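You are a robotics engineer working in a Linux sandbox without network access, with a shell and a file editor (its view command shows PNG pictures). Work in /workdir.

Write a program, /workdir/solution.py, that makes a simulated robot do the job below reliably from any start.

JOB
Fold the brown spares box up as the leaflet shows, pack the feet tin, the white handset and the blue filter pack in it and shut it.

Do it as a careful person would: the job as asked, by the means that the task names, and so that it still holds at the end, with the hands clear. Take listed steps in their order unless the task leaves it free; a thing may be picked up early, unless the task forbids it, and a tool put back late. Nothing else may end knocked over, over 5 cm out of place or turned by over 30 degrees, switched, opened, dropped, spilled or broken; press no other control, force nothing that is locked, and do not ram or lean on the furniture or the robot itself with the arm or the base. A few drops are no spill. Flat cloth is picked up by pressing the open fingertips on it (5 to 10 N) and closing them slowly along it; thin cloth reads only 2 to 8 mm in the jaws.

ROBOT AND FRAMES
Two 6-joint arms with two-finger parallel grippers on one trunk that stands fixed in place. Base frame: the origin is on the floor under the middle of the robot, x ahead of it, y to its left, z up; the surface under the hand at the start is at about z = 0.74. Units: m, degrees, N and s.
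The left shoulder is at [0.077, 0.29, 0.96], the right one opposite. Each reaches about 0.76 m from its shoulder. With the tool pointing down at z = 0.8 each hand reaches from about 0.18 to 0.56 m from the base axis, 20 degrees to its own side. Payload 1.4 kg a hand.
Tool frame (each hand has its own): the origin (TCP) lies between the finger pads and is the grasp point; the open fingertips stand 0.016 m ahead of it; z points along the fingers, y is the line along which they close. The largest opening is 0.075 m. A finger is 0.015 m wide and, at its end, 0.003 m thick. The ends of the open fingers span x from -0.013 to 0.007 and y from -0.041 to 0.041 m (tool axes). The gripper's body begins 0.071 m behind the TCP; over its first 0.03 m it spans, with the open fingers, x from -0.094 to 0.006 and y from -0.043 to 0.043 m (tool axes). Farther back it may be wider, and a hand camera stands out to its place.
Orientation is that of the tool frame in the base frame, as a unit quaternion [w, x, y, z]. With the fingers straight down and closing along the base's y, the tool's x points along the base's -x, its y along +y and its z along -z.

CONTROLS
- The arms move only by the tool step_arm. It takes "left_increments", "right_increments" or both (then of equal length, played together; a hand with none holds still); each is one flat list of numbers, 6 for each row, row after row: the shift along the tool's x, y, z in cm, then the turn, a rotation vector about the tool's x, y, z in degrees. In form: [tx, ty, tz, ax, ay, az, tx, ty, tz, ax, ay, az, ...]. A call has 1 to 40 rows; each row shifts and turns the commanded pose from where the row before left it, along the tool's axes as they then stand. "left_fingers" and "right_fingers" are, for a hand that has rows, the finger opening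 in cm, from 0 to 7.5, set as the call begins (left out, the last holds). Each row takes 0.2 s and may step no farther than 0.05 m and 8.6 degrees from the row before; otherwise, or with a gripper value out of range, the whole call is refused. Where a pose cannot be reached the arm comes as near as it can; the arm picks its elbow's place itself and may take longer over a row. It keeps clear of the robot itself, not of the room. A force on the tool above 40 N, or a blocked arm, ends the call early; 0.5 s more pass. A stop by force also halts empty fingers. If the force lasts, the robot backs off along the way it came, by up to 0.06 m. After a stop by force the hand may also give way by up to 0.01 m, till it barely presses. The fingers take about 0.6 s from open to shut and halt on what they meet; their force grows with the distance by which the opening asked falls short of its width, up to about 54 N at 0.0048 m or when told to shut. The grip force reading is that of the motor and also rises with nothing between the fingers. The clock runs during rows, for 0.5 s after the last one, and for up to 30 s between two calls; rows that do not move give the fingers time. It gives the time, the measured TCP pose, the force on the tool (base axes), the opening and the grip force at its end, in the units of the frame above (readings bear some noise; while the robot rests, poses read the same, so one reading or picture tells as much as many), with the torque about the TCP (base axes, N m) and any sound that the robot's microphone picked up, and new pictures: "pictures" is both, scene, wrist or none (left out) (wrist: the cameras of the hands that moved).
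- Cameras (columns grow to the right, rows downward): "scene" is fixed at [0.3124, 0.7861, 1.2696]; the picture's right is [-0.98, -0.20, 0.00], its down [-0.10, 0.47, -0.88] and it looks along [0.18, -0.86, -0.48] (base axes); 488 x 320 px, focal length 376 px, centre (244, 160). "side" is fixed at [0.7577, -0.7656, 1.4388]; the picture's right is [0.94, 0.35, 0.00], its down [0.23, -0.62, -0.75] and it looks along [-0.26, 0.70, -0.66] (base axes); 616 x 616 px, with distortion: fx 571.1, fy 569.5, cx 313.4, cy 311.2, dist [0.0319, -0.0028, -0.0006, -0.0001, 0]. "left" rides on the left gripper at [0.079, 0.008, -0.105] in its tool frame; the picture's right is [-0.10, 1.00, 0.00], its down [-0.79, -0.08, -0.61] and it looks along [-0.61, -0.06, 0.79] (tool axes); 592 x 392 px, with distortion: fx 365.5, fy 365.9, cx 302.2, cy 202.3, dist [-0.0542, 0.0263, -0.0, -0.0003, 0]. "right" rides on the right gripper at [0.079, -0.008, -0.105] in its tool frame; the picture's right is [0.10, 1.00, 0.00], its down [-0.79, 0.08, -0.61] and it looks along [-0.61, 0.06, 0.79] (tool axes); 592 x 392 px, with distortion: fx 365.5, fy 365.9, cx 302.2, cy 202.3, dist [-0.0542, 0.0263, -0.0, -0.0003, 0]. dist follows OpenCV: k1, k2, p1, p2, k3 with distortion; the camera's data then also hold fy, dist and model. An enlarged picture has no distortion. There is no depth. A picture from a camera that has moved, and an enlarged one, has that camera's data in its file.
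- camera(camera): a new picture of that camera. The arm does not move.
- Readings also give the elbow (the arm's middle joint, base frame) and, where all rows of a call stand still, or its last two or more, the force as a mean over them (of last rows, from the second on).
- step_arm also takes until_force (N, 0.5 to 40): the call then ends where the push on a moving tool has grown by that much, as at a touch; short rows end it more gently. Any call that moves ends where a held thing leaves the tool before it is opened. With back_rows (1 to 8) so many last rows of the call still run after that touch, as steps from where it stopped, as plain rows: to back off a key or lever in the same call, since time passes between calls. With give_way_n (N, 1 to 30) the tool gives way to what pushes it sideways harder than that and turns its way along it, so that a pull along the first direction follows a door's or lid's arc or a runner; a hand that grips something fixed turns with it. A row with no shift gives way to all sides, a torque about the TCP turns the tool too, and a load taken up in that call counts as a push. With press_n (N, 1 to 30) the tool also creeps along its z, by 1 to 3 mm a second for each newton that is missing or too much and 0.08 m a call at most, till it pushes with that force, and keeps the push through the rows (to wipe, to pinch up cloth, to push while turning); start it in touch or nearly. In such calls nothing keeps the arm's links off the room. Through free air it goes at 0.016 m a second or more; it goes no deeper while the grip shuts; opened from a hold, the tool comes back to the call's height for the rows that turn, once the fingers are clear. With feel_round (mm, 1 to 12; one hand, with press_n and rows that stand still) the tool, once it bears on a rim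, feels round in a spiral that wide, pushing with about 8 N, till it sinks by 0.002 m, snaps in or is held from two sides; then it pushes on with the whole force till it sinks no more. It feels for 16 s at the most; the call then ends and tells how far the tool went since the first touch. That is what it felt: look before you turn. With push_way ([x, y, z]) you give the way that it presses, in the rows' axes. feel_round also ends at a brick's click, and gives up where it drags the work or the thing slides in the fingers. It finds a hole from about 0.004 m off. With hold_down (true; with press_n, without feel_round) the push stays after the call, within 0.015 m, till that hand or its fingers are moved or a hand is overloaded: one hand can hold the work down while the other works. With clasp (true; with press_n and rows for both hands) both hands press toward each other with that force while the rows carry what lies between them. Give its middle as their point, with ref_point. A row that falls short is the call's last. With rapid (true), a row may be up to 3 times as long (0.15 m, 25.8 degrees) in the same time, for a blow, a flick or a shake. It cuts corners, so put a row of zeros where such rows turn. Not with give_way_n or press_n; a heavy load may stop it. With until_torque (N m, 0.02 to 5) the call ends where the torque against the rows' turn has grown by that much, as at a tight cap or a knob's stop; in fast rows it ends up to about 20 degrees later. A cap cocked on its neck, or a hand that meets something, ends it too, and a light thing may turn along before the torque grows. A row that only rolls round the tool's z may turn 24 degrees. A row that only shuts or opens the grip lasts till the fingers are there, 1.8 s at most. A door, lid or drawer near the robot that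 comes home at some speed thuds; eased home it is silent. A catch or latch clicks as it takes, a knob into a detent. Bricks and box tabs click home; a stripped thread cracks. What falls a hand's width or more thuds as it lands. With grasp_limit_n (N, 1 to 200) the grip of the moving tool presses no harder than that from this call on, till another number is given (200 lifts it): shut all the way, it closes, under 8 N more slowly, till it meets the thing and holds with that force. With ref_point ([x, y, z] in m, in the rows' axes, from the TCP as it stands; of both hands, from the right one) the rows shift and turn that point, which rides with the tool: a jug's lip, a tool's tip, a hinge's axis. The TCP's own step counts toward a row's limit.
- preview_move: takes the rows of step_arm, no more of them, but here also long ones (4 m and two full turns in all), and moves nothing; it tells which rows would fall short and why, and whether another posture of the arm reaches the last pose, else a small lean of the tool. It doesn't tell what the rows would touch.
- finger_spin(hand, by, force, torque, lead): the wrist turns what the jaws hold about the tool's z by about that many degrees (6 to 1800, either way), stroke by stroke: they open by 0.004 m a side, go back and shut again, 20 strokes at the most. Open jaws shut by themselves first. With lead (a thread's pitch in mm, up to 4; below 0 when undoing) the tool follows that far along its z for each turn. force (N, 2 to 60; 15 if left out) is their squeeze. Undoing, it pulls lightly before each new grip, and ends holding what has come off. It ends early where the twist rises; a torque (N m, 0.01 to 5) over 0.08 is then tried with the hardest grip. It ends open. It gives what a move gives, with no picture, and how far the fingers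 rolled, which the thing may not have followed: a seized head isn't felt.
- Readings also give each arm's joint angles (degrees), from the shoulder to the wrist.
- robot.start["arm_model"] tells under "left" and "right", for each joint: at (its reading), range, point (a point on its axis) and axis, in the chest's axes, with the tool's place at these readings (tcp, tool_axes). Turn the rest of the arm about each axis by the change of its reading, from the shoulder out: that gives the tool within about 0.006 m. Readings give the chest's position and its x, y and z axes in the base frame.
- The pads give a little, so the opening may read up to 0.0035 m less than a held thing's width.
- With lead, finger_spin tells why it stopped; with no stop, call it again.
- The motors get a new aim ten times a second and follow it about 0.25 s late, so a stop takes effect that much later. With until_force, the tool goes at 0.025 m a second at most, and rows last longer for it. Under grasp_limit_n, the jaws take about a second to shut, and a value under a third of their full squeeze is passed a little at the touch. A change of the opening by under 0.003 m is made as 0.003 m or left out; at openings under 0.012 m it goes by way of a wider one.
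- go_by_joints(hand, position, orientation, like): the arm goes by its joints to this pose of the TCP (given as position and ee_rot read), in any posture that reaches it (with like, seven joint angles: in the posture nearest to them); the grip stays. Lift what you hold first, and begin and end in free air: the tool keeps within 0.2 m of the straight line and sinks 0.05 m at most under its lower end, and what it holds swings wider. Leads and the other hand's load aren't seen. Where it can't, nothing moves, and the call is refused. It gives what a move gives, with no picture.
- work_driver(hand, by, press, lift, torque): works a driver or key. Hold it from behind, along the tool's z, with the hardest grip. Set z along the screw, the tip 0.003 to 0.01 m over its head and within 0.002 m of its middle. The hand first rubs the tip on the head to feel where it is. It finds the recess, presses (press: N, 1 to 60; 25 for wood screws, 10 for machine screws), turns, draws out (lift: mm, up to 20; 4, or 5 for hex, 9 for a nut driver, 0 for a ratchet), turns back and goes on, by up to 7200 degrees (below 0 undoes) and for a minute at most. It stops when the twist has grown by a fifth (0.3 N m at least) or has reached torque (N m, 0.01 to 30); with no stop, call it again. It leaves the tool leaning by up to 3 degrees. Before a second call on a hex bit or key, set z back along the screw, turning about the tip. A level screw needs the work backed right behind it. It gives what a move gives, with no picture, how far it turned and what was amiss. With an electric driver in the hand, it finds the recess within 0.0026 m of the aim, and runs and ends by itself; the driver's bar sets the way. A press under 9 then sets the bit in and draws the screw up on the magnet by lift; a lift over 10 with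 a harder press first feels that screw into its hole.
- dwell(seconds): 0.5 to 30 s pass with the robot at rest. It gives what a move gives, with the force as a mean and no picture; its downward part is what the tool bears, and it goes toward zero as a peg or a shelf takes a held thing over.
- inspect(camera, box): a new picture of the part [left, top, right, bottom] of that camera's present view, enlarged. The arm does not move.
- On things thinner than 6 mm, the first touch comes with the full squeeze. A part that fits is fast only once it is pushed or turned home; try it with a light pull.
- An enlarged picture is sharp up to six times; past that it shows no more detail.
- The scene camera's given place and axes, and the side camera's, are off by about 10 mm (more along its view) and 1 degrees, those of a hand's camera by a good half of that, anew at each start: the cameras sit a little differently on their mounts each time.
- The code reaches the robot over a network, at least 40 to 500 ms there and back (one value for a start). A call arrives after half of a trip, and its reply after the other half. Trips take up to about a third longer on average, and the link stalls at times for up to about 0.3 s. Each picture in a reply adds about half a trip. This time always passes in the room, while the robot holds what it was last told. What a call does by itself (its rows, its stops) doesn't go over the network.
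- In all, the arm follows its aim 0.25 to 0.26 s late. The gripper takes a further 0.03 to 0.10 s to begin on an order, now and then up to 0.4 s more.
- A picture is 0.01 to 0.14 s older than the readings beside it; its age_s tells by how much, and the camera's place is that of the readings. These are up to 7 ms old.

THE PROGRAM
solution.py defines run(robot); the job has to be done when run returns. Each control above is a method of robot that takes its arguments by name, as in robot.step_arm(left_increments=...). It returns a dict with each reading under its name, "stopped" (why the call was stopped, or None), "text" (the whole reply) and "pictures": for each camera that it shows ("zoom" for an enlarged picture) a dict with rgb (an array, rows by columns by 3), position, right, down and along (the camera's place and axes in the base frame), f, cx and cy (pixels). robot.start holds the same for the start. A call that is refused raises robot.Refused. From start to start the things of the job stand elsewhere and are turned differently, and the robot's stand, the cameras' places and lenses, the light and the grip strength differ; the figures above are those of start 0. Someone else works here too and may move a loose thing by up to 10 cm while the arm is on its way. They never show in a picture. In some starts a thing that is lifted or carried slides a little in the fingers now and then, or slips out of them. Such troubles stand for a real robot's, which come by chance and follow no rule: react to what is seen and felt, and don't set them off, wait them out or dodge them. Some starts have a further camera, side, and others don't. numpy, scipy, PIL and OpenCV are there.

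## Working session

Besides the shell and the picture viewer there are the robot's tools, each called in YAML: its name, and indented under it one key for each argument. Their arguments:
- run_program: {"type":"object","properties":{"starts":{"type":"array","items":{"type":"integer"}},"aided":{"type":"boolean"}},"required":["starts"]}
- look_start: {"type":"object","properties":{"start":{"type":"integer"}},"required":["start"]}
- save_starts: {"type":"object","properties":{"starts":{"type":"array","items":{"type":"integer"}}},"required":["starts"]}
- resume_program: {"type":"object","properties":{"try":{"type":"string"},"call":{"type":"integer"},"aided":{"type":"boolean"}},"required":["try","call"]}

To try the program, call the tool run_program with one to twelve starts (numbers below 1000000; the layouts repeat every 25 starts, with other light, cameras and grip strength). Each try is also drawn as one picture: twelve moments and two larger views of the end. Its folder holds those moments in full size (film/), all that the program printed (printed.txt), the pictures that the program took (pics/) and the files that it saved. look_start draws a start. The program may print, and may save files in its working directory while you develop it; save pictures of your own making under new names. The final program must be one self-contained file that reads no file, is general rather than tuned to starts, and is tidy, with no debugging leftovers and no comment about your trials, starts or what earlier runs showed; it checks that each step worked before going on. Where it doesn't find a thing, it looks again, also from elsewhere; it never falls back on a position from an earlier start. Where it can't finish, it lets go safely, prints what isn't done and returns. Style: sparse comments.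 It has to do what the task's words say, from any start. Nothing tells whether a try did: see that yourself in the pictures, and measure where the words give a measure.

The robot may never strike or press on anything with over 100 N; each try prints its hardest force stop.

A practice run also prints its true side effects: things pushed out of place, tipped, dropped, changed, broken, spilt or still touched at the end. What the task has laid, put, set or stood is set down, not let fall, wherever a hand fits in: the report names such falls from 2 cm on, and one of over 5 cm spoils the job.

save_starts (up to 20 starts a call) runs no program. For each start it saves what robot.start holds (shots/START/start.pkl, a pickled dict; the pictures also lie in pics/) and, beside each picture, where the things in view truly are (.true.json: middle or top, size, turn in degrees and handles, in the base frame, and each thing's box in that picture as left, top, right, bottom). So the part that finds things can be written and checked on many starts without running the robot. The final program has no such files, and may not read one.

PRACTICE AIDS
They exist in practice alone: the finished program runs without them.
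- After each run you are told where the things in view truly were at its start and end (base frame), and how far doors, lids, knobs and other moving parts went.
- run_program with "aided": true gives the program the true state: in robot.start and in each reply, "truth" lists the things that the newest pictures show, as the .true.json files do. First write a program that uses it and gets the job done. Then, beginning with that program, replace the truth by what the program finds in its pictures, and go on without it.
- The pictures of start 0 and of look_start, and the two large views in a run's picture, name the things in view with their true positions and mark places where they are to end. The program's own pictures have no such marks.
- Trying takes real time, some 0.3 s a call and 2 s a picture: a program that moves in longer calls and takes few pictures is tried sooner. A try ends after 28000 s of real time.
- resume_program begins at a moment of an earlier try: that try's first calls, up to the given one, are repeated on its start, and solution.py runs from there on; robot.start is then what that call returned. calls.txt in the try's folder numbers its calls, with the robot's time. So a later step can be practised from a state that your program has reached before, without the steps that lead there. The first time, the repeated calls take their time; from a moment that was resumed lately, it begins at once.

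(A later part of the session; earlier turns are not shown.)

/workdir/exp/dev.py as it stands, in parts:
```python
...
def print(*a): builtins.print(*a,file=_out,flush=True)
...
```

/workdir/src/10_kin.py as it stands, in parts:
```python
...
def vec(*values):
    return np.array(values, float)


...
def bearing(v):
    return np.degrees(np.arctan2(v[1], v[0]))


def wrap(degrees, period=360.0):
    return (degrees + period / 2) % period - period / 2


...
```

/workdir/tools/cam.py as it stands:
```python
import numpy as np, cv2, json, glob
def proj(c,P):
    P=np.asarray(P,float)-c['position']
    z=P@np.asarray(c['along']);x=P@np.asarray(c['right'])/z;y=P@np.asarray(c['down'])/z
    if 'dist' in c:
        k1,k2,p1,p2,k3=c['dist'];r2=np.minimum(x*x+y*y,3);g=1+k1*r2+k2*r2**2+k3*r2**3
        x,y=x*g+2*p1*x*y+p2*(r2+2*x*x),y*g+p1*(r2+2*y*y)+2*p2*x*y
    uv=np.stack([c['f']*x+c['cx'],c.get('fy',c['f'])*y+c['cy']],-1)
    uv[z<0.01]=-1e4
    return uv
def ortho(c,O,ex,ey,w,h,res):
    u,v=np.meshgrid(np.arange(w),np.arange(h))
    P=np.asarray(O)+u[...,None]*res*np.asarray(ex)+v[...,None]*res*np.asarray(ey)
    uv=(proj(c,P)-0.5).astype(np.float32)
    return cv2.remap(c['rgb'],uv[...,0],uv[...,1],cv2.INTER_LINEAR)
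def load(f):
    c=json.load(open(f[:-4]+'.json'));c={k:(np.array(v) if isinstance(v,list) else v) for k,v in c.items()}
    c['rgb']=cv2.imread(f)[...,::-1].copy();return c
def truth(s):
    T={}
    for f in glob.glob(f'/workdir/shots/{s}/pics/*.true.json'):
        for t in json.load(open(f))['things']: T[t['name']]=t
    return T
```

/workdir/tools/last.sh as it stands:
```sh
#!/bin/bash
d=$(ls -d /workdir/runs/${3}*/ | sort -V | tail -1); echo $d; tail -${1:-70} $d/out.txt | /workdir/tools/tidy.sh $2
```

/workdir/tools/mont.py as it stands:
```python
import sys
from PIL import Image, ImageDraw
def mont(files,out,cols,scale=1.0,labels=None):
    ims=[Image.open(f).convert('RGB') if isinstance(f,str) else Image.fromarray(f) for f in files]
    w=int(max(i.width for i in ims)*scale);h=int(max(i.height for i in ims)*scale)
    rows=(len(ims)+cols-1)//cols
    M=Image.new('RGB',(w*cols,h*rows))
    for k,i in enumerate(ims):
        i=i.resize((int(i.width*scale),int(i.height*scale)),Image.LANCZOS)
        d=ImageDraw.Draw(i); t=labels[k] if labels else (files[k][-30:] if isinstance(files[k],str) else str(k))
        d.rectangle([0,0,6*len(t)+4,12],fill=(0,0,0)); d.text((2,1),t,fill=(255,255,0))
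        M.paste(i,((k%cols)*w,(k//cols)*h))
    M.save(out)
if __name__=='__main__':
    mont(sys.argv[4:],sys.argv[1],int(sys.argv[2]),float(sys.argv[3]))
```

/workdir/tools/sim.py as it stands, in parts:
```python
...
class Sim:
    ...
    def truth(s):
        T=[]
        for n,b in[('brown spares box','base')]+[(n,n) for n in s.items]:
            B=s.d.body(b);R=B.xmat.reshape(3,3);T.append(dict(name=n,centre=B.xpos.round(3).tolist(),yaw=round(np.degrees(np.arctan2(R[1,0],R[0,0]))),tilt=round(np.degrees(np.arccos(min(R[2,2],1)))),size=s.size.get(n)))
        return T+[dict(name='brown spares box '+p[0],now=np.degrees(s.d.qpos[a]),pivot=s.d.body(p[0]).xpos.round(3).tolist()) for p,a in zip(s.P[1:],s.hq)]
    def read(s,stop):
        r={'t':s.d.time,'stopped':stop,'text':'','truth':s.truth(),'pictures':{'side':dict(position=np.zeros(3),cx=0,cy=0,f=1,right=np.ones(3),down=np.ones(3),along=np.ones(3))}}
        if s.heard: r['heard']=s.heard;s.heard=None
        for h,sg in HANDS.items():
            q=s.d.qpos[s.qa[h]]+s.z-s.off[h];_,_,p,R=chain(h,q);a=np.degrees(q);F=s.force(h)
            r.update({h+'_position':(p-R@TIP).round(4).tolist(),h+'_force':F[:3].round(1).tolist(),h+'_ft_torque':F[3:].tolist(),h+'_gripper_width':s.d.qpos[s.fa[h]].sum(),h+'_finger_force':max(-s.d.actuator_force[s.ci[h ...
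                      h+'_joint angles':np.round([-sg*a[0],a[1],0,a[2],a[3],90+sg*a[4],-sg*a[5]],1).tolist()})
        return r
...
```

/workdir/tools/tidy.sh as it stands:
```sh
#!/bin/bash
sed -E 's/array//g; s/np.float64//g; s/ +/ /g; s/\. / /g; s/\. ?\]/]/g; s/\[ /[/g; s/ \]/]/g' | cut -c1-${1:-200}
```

View /workdir/view/a.png

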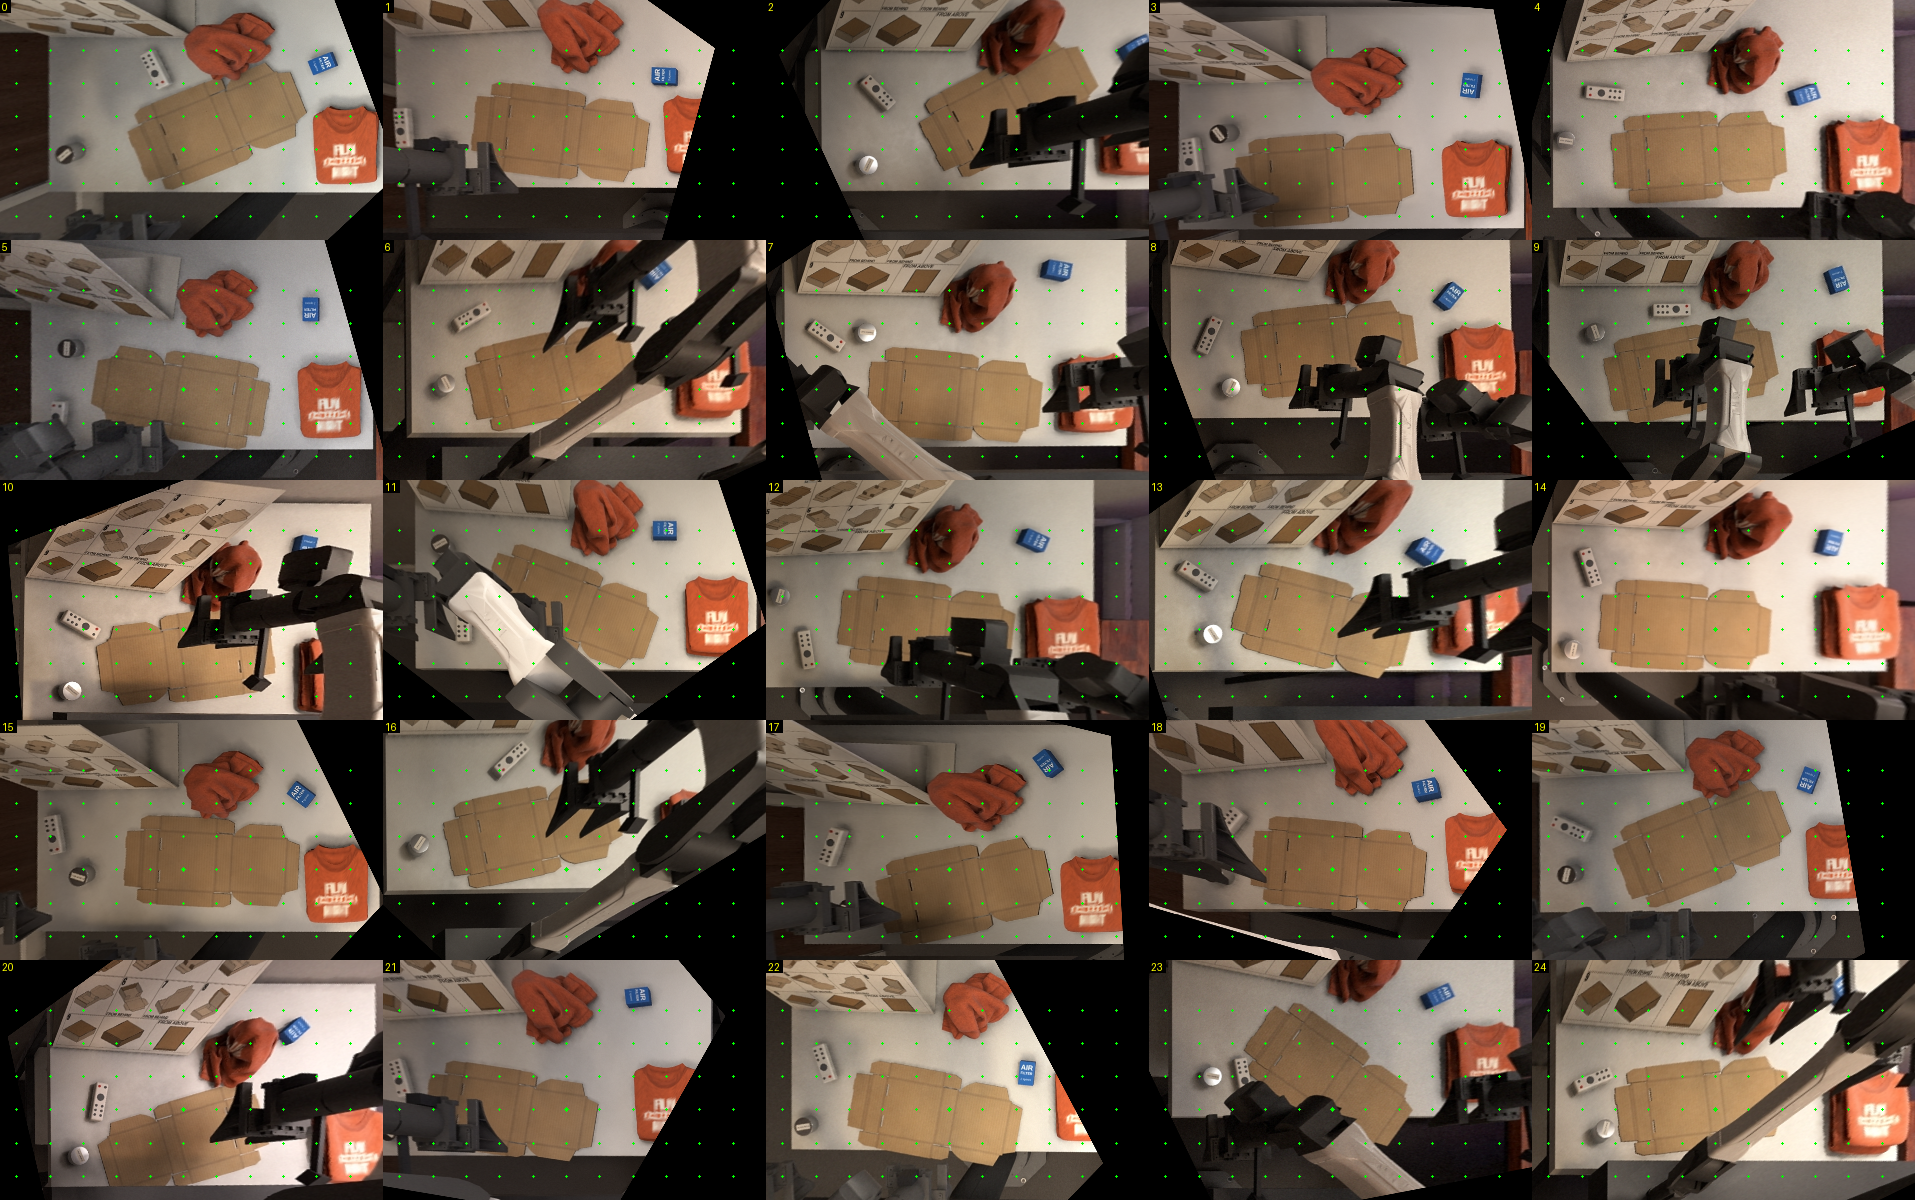

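```bash
cd /workdir && cat > /tmp/a.py <<'E'
exec(open('/workdir/tools/lib.py').read())
print([ (k,t.get('centre'),t.get('size'),t.get('yaw')) for k,t in truth(0).items() if 'box' not in k])
for s in range(25):
    T=truth(s);o=[]
    for n,h in (('brown spares box',0),('feet tin',1),('white handset',1),('blue filter pack',-1)):
        if n not in T: o.append('-');continue
        c=T[n]['centre'];d=vec(c[0]-.06,c[1]-.3*h)
        o.append('%3d,%4d'%(c[0]*1000,c[1]*1000)+(' h%4d'%wrap(T[n]['yaw']+90) if not h else ' r%d'%(np.linalg.norm(d)*1000)+(' a%3d'%wrap(T[n]['yaw']+90-bearing(d),180) if 'tin' not in n else '')))
    print(s,' | '.join(o))
E
python3 /tmp/a.py; ls runs/052*/ ; tail -5 runs/047*/printed.txt
```

```text
[('feet tin', [0.399, 0.304, 0.752], [0.055, 0.055, 0.024], -49.0), ('white handset', [0.643, 0.059, 0.748], [0.038, 0.115, 0.017], 117.0), ('blue filter pack', [0.663, -0.431, 0.75], [0.045, 0.07, 0.02], -158.0)]
0 451, -47 h -68 | 399, 304 r339 | 643,  59 r630 a 49 | 663,-431 r617 a-55
1 443,  77 h -97 | 393, 348 r336 | 449, 454 r418 a-17 | 602,-309 r542 a 88
2 486, -96 h -63 | 347, 265 r289 | 562, 229 r506 a 51 | 683,-515 r659 a-39
3 321,  81 h -86 | 461, 286 r401 | 391, 383 r341 a -6 | 599,-431 r554 a  5
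4 376, 128 h -86 | 429, 456 r400 | 567, 338 r508 a 79 | 561,-250 r503 a-76
5 375, -78 h  81 | 530, 306 r470 | 319, 347 r263 a-16 | 645,-396 r592 a  9
6 431,  81 h -77 | 407, 351 r350 | 618, 263 r559 a-56 | 748,-300 r688 a-49
7 382,  60 h -96 | 560, 257 r501 | 553, 370 r497 a 45 | 742,-308 r682 a 79
8 526,  90 h -84 | 414, 321 r354 | 571, 379 r517 a-33 | 682,-334 r622 a-35
9 468, 132 h -79 | 587, 355 r529 | 657, 123 r622 a-72 | 747,-378 r691 a 24
10 336, -61 h  98 | 223, 359 r173 | 418, 329 r359 a 56 | 644,-320 r584 a -9
11 482,  50 h-110 | 630, 345 r571 | 409, 289 r349 a  3 | 684,-303 r624 a-89
12 414, 143 h -97 | 498, 509 r485 | 340, 431 r309 a-16 | 656,-238 r599 a 59
13 434, 121 h-104 | 374, 392 r327 | 548, 425 r503 a 42 | 617,-231 r561 a 48
14 417, 161 h -93 | 351, 437 r321 | 591, 382 r537 a  9 | 663,-333 r603 a-12
15 435,  -9 h -93 | 398, 290 r338 | 517, 375 r463 a  0 | 634,-351 r576 a 58
16 479, 176 h -79 | 449, 451 r417 | 700, 175 r652 a-36 | 681,-163 r635 a-58
17 323,  26 h -78 | 288, 267 r230 | 469, 334 r410 a-24 | 714,-306 r654 a 37
18 410,  45 h -95 | 372, 309 r312 | 515, 287 r455 a-38 | 622,-298 r562 a-78
19 454, 121 h -69 | 391, 432 r356 | 526, 434 r484 a 47 | 663,-268 r603 a-24
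20 316, -91 h 106 | 254, 312 r194 | 418, 247 r361 a -1 | 630,-354 r572 a-43
21 415, 247 h -98 | 342, 509 r351 | 505, 494 r485 a -6 | 751,-213 r696 a 89
22 397, 123 h-100 | 353, 431 r320 | 540, 379 r486 a  9 | 514,-229 r459 a-14
23 532,  82 h-126 | 488, 383 r435 | 489, 286 r429 a 11 | 727,-289 r667 a-64
24 408, 124 h -83 | 326, 359 r272 | 479, 388 r428 a-78 | 741,-340 r682 a 41
calls.txt
film
film.png
log.pkl
looks.pkl
marks.pkl
out.txt
pics
printed.txt
solution.py
```

```bash
cd /workdir && python3 tools/mont.py view/a.png 3 1 shots/{7,16,9,11,3,17}/pics/*scene.png
```

```text
(no output)
```

View /workdir/view/a.png

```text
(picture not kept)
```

```bash
cd /workdir
tools/last.sh 60 130 051; tools/last.sh 40 130 047; cat tools/sim.py | head -90
```

```text
/workdir/runs/051_start4/
864 > at=381,86,-90.1 wF=36 
892 > at=382,86,-90.0 wF=80 
922 > at=383,86,-90.0 wF=88 
 plan pinch right 90 y=-12 pitch=13 room=15
946 > at=383,82,-90.0 
 plan pinch right 90 y=-12 pitch=13 room=15
970 > at=383,79,-89.6 
 plan pinch right 90 y=-12 pitch=13 room=15
994 > at=383,75,-89.6 
 plan pinch right 90 y=-12 pitch=13 room=15
1018 > at=383,70,-89.6 flap=18 
 plan pinch right 90 y=-12 pitch=13 room=15
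1042 > at=383,67,-89.6 flap=29 
== creased 1042
1072 > at=382,66,-90.5 back=25 flap=52 eFb=88 
 1076 shut_ l [6 -17 14] w0 [-0 -0 0] 
 1078 shut_ l [3 -15 3] w0 [0 -1 1] 
 1084 shut_ r [1 260 52] w0 [-2 0 -1] at=382,66,-90.6
 1086 shut_ r [1 44 167] w0 [3 3 -1] lid=19
 1088 shut_ r [2 39 164] w0 [3 3 -1] lid=22
 1092 shut_ l [-7 -154 108] w0 [3 0 1] at=385,187,-90.8 lid=10
 1094 shut_ r [1 -21 108] w0 [2 3 1] at=385,297,-90.5 back=47 lid=8 eFb=89
 1096 shut_ l [3 -65 139] w30 [-1 -0 0] at=385,298,-90.3
 1098 shut_ l [0 -63 122] w30 [1 -1 2] at=385,298,-90.1 flap=53
 1100 shut_ r [14 109 33] w0 [1 0 0] back=40 lid=7 flap=52
 1102 shut_ r [10 90 34] w0 [3 2 1] 
 1106 shut_ l [2 -47 73] w30 [0 1 0] back=32 lid=6
 1108 shut_ l [4 -71 38] w30 [2 -2 0] at=386,296,-90.3 back=31
 1110 shut_ r [13 100 32] w0 [-3 -2 -1] 
1118 > at=385,297,-90.1 back=32 lid=6 eFb=89 
 1122 shut_ l [2 -15 15] w0 [-0 0 1] at=385,297,-90.0
 1124 shut_ l [-2 -16 3] w0 [0 -0 1] 
 1130 shut_ r [13 238 88] w0 [0 1 -1] at=385,297,-89.9
 1132 shut_ r [12 41 168] w0 [2 4 -0] at=385,297,-90.0 back=90 lid=20
 1134 shut_ r [12 37 164] w0 [3 6 -0] back=91 lid=23
 heard thud
 1138 shut_ l [-3 -160 106] w0 [3 1 0] at=397,423,-100.5 lid=10
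 1140 shut_ r [24 -4 94] w0 [-0 -0 1] at=399,457,-98.7 back=58 lid=11
 1142 shut_ l [3 -65 137] w30 [1 -1 0] at=399,458,-98.3 back=57
 1144 shut_ l [0 -63 118] w30 [-0 0 2] at=399,458,-98.2
 1146 shut_ r [10 110 31] w0 [0 -1 2] at=399,459,-98.2 back=42 lid=8
 1148 shut_ r [8 91 36] w0 [3 3 2] 
 1152 shut_ l [-0 -45 69] w30 [1 2 0] 
 1154 shut_ l [6 -65 37] w30 [0 -0 0] 
 1156 shut_ r [8 103 28] w0 [-3 -4 -1] 
1164 > at=399,459,-98.1 back=42 lid=8 
 plan shut_lid hold_x=-0.064 hold_y=-15 hold_heading=178 hold_lean_x=0.96 hold_lean_y=0.16 right x=30 lean=-40 lean_x=-25 room=-19
shutting the lid: no room

 File "solution.py", line 924, in repeat
 File "solution.py", line 1363, in look
 File "solution.py", line 843, in look
 File "solution.py", line 1350, in views_from
 File "solution.py", line 820, in views_from
 File "solution.py", line 328, in travel
 File "solution.py", line 351, in move
 File "solution.py", line 296, in lead
<run_path>.Hindered: a pose is out of the right hand's reach

end 1164 at=399,459,-98.1 front=89 ridge=90 inner=89 back=42 lid=8 flap=52 sN=90 wN=84 eNf=90 eNb=89 sF=89 wF=88 eFf=90 eFb=89
/workdir/runs/047_start0/
== ears 434
 plan pinch left 90 y=-12 pitch=15 room=13
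456 > at=385,62,-86.3 ridge=2 inner=6 
 plan pinch left 90 y=-12 pitch=15 room=13
478 > at=385,64,-86.6 ridge=3 inner=12 eNb=91 
 plan pinch left 90 y=-12 pitch=15 room=13
500 > at=386,66,-86.8 inner=16 
 plan pinch left 90 y=-12 pitch=15 room=13
522 > at=386,69,-87.0 ridge=4 inner=21 
543 > sN=85 
564 > sF=84 
 plan crease_ridge hold_x=-0.35 hold_y=34 hold_heading=174 hold_lean_x=0.42 hold_lean_y=-23 left room=19
608 > at=386,69,-87.1 front=21 ridge=45 inner=20 
 heard click, click
672 > at=387,70,-87.4 front=89 ridge=89 inner=90 sN=89 eNf=90 sF=89 
== front 672
 plan pinch right 90 y=226 pitch=-8 room=17
694 > at=387,70,-87.3 
 plan pinch right 90 y=227 pitch=-8 room=16
 [704] STOP stopped in row 3 (right hand): the arm was blocked (hand on something outside); the comman
folding a wing of the lid: stopped in row 3 (right hand): the arm was blocked (hand on something outside); the commanded pose is n
712 > wN=1 
 plan pinch right 90 y=227 pitch=-8 room=16
734 > 
 plan pinch right 90 y=225 pitch=-8 room=16
756 > at=386,70,-87.1 
 plan pinch right 90 y=227 pitch=-8 room=16
778 > 
 plan pinch right 90 y=227 pitch=-8 room=16
800 > 
 plan pinch right 90 y=226 pitch=-8 room=16
822 > 
Traceback (most recent call last):
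 File "solution.py", line 1398, in run
 File "solution.py", line 1406, in body
 File "solution.py", line 1296, in crease_lid
 File "solution.py", line 933, in repeat
<run_path>.Failed: folding a wing of the lid

end 822 at=386,70,-87.1 front=89 ridge=89 inner=90 flap=1 sN=89 wN=1 eNf=90 eNb=91 sF=89 wF=2 eFf=90 eFb=88
"""My own rough stand-in for the robot and the box, for cheap dry runs."""
import mujoco,numpy as np,cv2
from scipy.spatial import ConvexHull
from scipy.spatial.transform import Rotation
K={};exec(open('/workdir/src/10_kin.py').read(),K)
chain,solve_joints,TIP,LINKS,FLANGE=K['chain'],K['solve_joints'],K['TIP'],K['LINKS'],K['FLANGE']
HANDS={'left':1,'right':-1}
f=lambda v:' '.join('%.6g'%x for x in np.ravel(v))
rect=lambda a,b,c,d:[(a,c),(b,c),(b,d),(a,d)]
def panels():
    P=[('base',None,(0,0),None,0,[rect(-86.5,86.5,-79,86.5),rect(-86.5,86.5,-86.5,-84),rect(-29.3,29.3,-84,-79),rect(66,86.5,-84,-79),rect(-86.5,-66,-84,-79)])]
    for k,n in((1,'right'),(-1,'left')):
        m=lambda L:[[(k*x,y) for x,y in L]]
        P+=[(n+' side','base',(k*86.5,0),(0,-k,0),.169,m(rect(86.5,131.6,-83.2,83.2))),
            (n+' front ear',n+' side',(k*110,-83.2),(-1,0,0),.04,m([(89.9,-83.2),(129.7,-83.2),(129.7,-124),(119.6,-143.5),(89.9,-143.5)])),
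            (n+' back ear',n+' side',(k*110,83.2),(1,0,0),.04,m([(89.9,83.2),(129.7,83.2),(129.7,115.7),(119.7,134.8),(89.9,134.8)])),
            (n+' lid wing','lid',(k*82.1,213),(0,-k,0),.15,m([(82.1,137.8),(96.3,143),(107,157),(118.7,178),(118.7,273.7),(82.1,287.8)]))]
    P+=[('front wall','base',(0,-86.5),(-1,0,0),.173,[rect(-88,88,-131.6,-86.5)]),('wall top','front wall',(0,-131.6),(-1,0,0),.168,[rect(-84,84,-138.3,-131.6)]),
        ('inner wall','wall top',(0,-138.3),(-1,0,0),.167,[[(-83.5,-138.3),(83.5,-138.3),(80.8,-181.2),(-80.8,-181.2)],rect(31.5,63.5,-184.0,-181.2),rect(-63.5,-31.5,-184.0,-181.2)]),
        ('back wall','base',(0,86.5),(1,0,0),.173,[rect(-86.5,86.5,86.5,131.7)]),('lid','back wall',(0,131.7),(1,0,0),.165,[rect(-82.1,82.1,131.7,294.6)]),
        ('lid flap','lid',(0,294.6),(1,0,0),.153,[[(-76.8,294.6),(76.8,294.6),(65.4,331.4),(-65.4,331.4)]])]
    return P
class Refused(Exception): pass
class Sim:
    Refused=Refused
    def __init__(s,box=(.451,-.047,-158),items=None,seed=0,mu=(.5,.5,1.2),err=0,edge=.27,pre={},latch=False,ref=.008,imp='.95 .99 .001',opt='cone="elliptic" impratio="10"'):
        s.rng=rng=np.random.default_rng(seed);s.P=P=panels();assets=[];s.pad={}
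        def mesh(V): assets.append(f'<mesh name="m{len(assets)}" vertex="{f(V)}"/>');return f'type="mesh" mesh="m{len(assets)-1}"'
        def body(p,o):
            n,_,h,ax,_,polys=p;h=np.array(h)/1000
            x=f'<body name="{n}" pos="{f(np.r_[h-o,0])}"><joint name="{n}" axis="{f(ax)}" range="-2 3.13" armature="{2e-4*p[4]}" damping="{.012*p[4]}" frictionloss="{.07*p[4]}" solreffriction=".004 1" solimpfriction=".9999 .9999 .001"/>' if ax else f'<body name="base" pos="{box[0]} {box[1]} .7415" euler="0 0 {np.radians(box[2])}"><freejoint/>'
            for q in polys:
                q=np.array(q)/1000-h;lo,hi=q.min(0),q.max(0)
                g=f'type="box" pos="{f(np.r_[(lo+hi)/2,0])}" size="{f(np.r_[(hi-lo)/2,.0015])}"' if len({*np.round(q[:,0],5)})==2 and len({*np.round(q[:,1],5)})==2 else mesh([[*v,z] for v in q for z in(-.0015,.0015)])
                x+=f'<geom {g} density="200" friction="{mu[0]}" rgba=".75 .58 .38 1"/>'
            return x+''.join(body(c,h) for c in P if c[1]==n)+'</body>'
        X=body(P[0],np.zeros(2));act=eq=''
        s.items=items or {'feet tin':(.399,.304,0),'white handset':(.643,.059,117),'blue filter pack':(.663,-.431,-158)}
        s.size={'feet tin':(.055,.055,.024),'white handset':(.038,.115,.017),'blue filter pack':(.045,.07,.02)}
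        for (n,(x,y,a)),c in zip(s.items.items(),('.5 .5 .5','1 1 1','.1 .2 .7')):
            z=np.array(s.size[n])/2;X+=f'<body name="{n}" pos="{x} {y} {.74+z[2]}" euler="0 0 {np.radians(a)}"><freejoint/><geom type="{"cylinder" if "tin" in n else "box"}" size="{f(z[1:] if "tin" in n else z)}" mass=".05" friction=".5" rgba="{c} 1"/></body>'
        for h,sg in HANDS.items():
            pos=K['arm_base'](h)
            for j in range(6):
                X+=f'<body name="{h}{j}" pos="{f(pos)}" gravcomp="1"><joint name="{h}{j}" axis="{f(np.eye(3)[K["JOINT_AXES"][j]])}" armature="{.032 if j<3 else .004}" damping="{(6,6,5,1.2,.6,.6)[j]}" frictionloss="{(.46,2,1.24,.42,.18,.19)[j]*(1+.12*err*rng.normal())}" solreffriction=".004 1" solimpfriction=".999 .9999 .001"/><inertial pos="{f(LINKS[j]/2)}" mass="{(.3,1.2,.85,.4,.4,.6)[j]}" diaginertia=".002 .002 .002"/>'
                pos=LINKS[j];act+=f'<position joint="{h}{j}" kp="{(75,75,75,20,11,11)[j]}"/>'
            X+=f'<body name="{h}tool" pos="{f(pos)}" xyaxes="{f(FLANGE.T[:2])}" gravcomp="1" childclass="hand"><geom type="box" pos="-.045 0 -.09" size=".05 .043 .014"/><geom type="box" pos="-.045 0 -.15" size=".029 .029 .05"/><geom type="box" pos=".087 0 -.133" size=".014 .014 .014"/>'
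            for k in(1,-1):
                X+=f'<body name="{h}f{k}" gravcomp="1"><joint name="{h}f{k}" type="slide" axis="0 {k} 0" range="0 .0375" armature=".3" damping="30"/>'
                S=[(0,-6,2),(27,-33,6.5),(70,-92,23)]
                for a,b in zip(S,S[1:]): X+=f'<geom {mesh(np.array([(x,k*y,-z) for z,x0,t in(a,b) for x,y in((6,0),(6,t),(x0,0),(x0,min(t,5)))])/1000)}/>'
                X+='</body>';act+=f'<position joint="{h}f{k}" kp="22500" forcerange="-54 54"/>'
            X+='</body>'*7;eq+=f'<joint joint1="{h}f1" joint2="{h}f-1" solref=".004 1" solimp=".99 .999 .001"/>'
        s.m=m=mujoco.MjModel.from_xml_string(f'''<mujoco><compiler angle="radian"/><option timestep=".002" integrator="implicitfast" {opt}><flag multiccd="enable"/></option>
        <default><geom solref="{ref} 1" solimp="{imp}"/><default class="hand"><geom contype="2" conaffinity="1" mass=".01" friction="{mu[2]}" rgba=".25 .25 .25 1"/></default></default><asset>{"".join(assets)}</asset>
        <worldbody><geom type="plane" pos="0 0 .74" size="1 1 1" friction="{mu[1]}"/>{X}</worldbody><equality>{eq}</equality><actuator>{act}</actuator></mujoco>''')
        s.d=d=mujoco.MjData(m);J=lambda n:m.joint(n)
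        s.qa={h:np.array([J(f'{h}{j}').qposadr[0] for j in range(6)]) for h in HANDS};s.fa={h:[J(f'{h}f{k}').qposadr[0] for k in(1,-1)] for h in HANDS};s.ci={'left':0,'right':8}
        s.hq=np.array([J(p[0]).qposadr[0] for p in P[1:]]);s.hj=np.array([J(p[0]).id for p in P[1:]]);s.My=.8*np.array([p[4] for p in P[1:]]);s.peak=np.full(14,.21)
        s.z=np.array([0,0,np.pi/2,0,0,0]);s.cmd={};s.w={h:.075 for h in HANDS};s.wn=dict(s.w);s.aim={};s.queue={h:[] for h in HANDS}
        s.off={h:err*np.radians(rng.normal(size=6)*[.1,.1,.1,.2,.2,.5]) for h in HANDS}
        for h,sg in HANDS.items():
            s.cmd[h]=(np.array([.33,.15*sg,.951]),np.diag([-1.,1,-1]));q=s.ik(h);d.qpos[s.qa[h]]=q-s.z;d.qpos[s.fa[h]]=.0375;s.aim[h]=q;d.ctrl[s.ci[h]:s.ci[h]+6]=q-s.z
        for i,p in enumerate(P[1:]):
            for n,v in pre.items():
                if p[0].endswith(n): s.peak[i]=np.radians(v);m.qpos_spring[s.hq[i]]=.57*(s.peak[i]-.21);d.qpos[s.hq[i]]=.6*(s.peak[i]-.21)
        s.latched=False;s.heard=None;s.hi={p[0]:i for i,p in enumerate(P[1:])};s.wi=[s.hi[n] for n in('front wall','wall top','inner wall')]
        if latch:
            for n,i in s.hi.items():
                if n.endswith(('side','front ear','front wall','top','inner wall')): d.qpos[s.hq[i]]=np.pi/2
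        s.shots=[];s.calls=0;s.watch=None;s.run(.2);s.start=s.read(None)
    def ik(s,h,pose=None): p,R=pose or s.cmd[h];return solve_joints(h,p+R@TIP,R)+s.off[h]
    def force(s,h):
        q=s.d.qpos[s.qa[h]]+s.z;P,A,p,R=chain(h,q);a=s.m.joint(h+'0').dofadr[0];t=s.d.qfrc_constraint[a:a+6].copy();d=s.d
        for j in range(6): t[j]-=.75*d.efc_force[(d.efc_type==1)&(d.efc_id==a+j)].sum()
        return np.linalg.solve(np.c_[np.cross(A,p-P),A],t)
    def run(s,T):
        m,d=s.m,s.d
        for i in range(round(T/.02)):
            for h in HANDS:
                c=s.ci[h]
                if s.queue[h]: s.aim[h]=s.queue[h].pop(0)
                d.ctrl[c:c+6]=s.aim[h]-s.z;s.wn[h]+=np.clip(s.w[h]-s.wn[h],-.0025 if m.actuator_forcerange[c+6,0]<-53 else -.0012,.0025);d.ctrl[c+6:c+8]=s.wn[h]/2
            q=d.qpos[s.hq];s.peak=np.maximum(s.peak,abs(q));span=.21+.43*(s.peak-.21)
            m.qpos_spring[s.hq]=np.clip(m.qpos_spring[s.hq],q-span,q+span);m.jnt_stiffness[s.hj]=s.My/span
            a=np.degrees(q[s.wi])
            if not s.latched and a[1]>78 and abs(a.sum()-270)<4 and abs(a[0]-90)<5: s.latched=True;s.heard='click, click'
            if s.latched: m.qpos_spring[s.hq[s.wi]]=np.pi/2;m.jnt_stiffness[s.hj[s.wi]]=3
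            mujoco.mj_step(m,d,10)
        if s.watch: s.watch(s)
```

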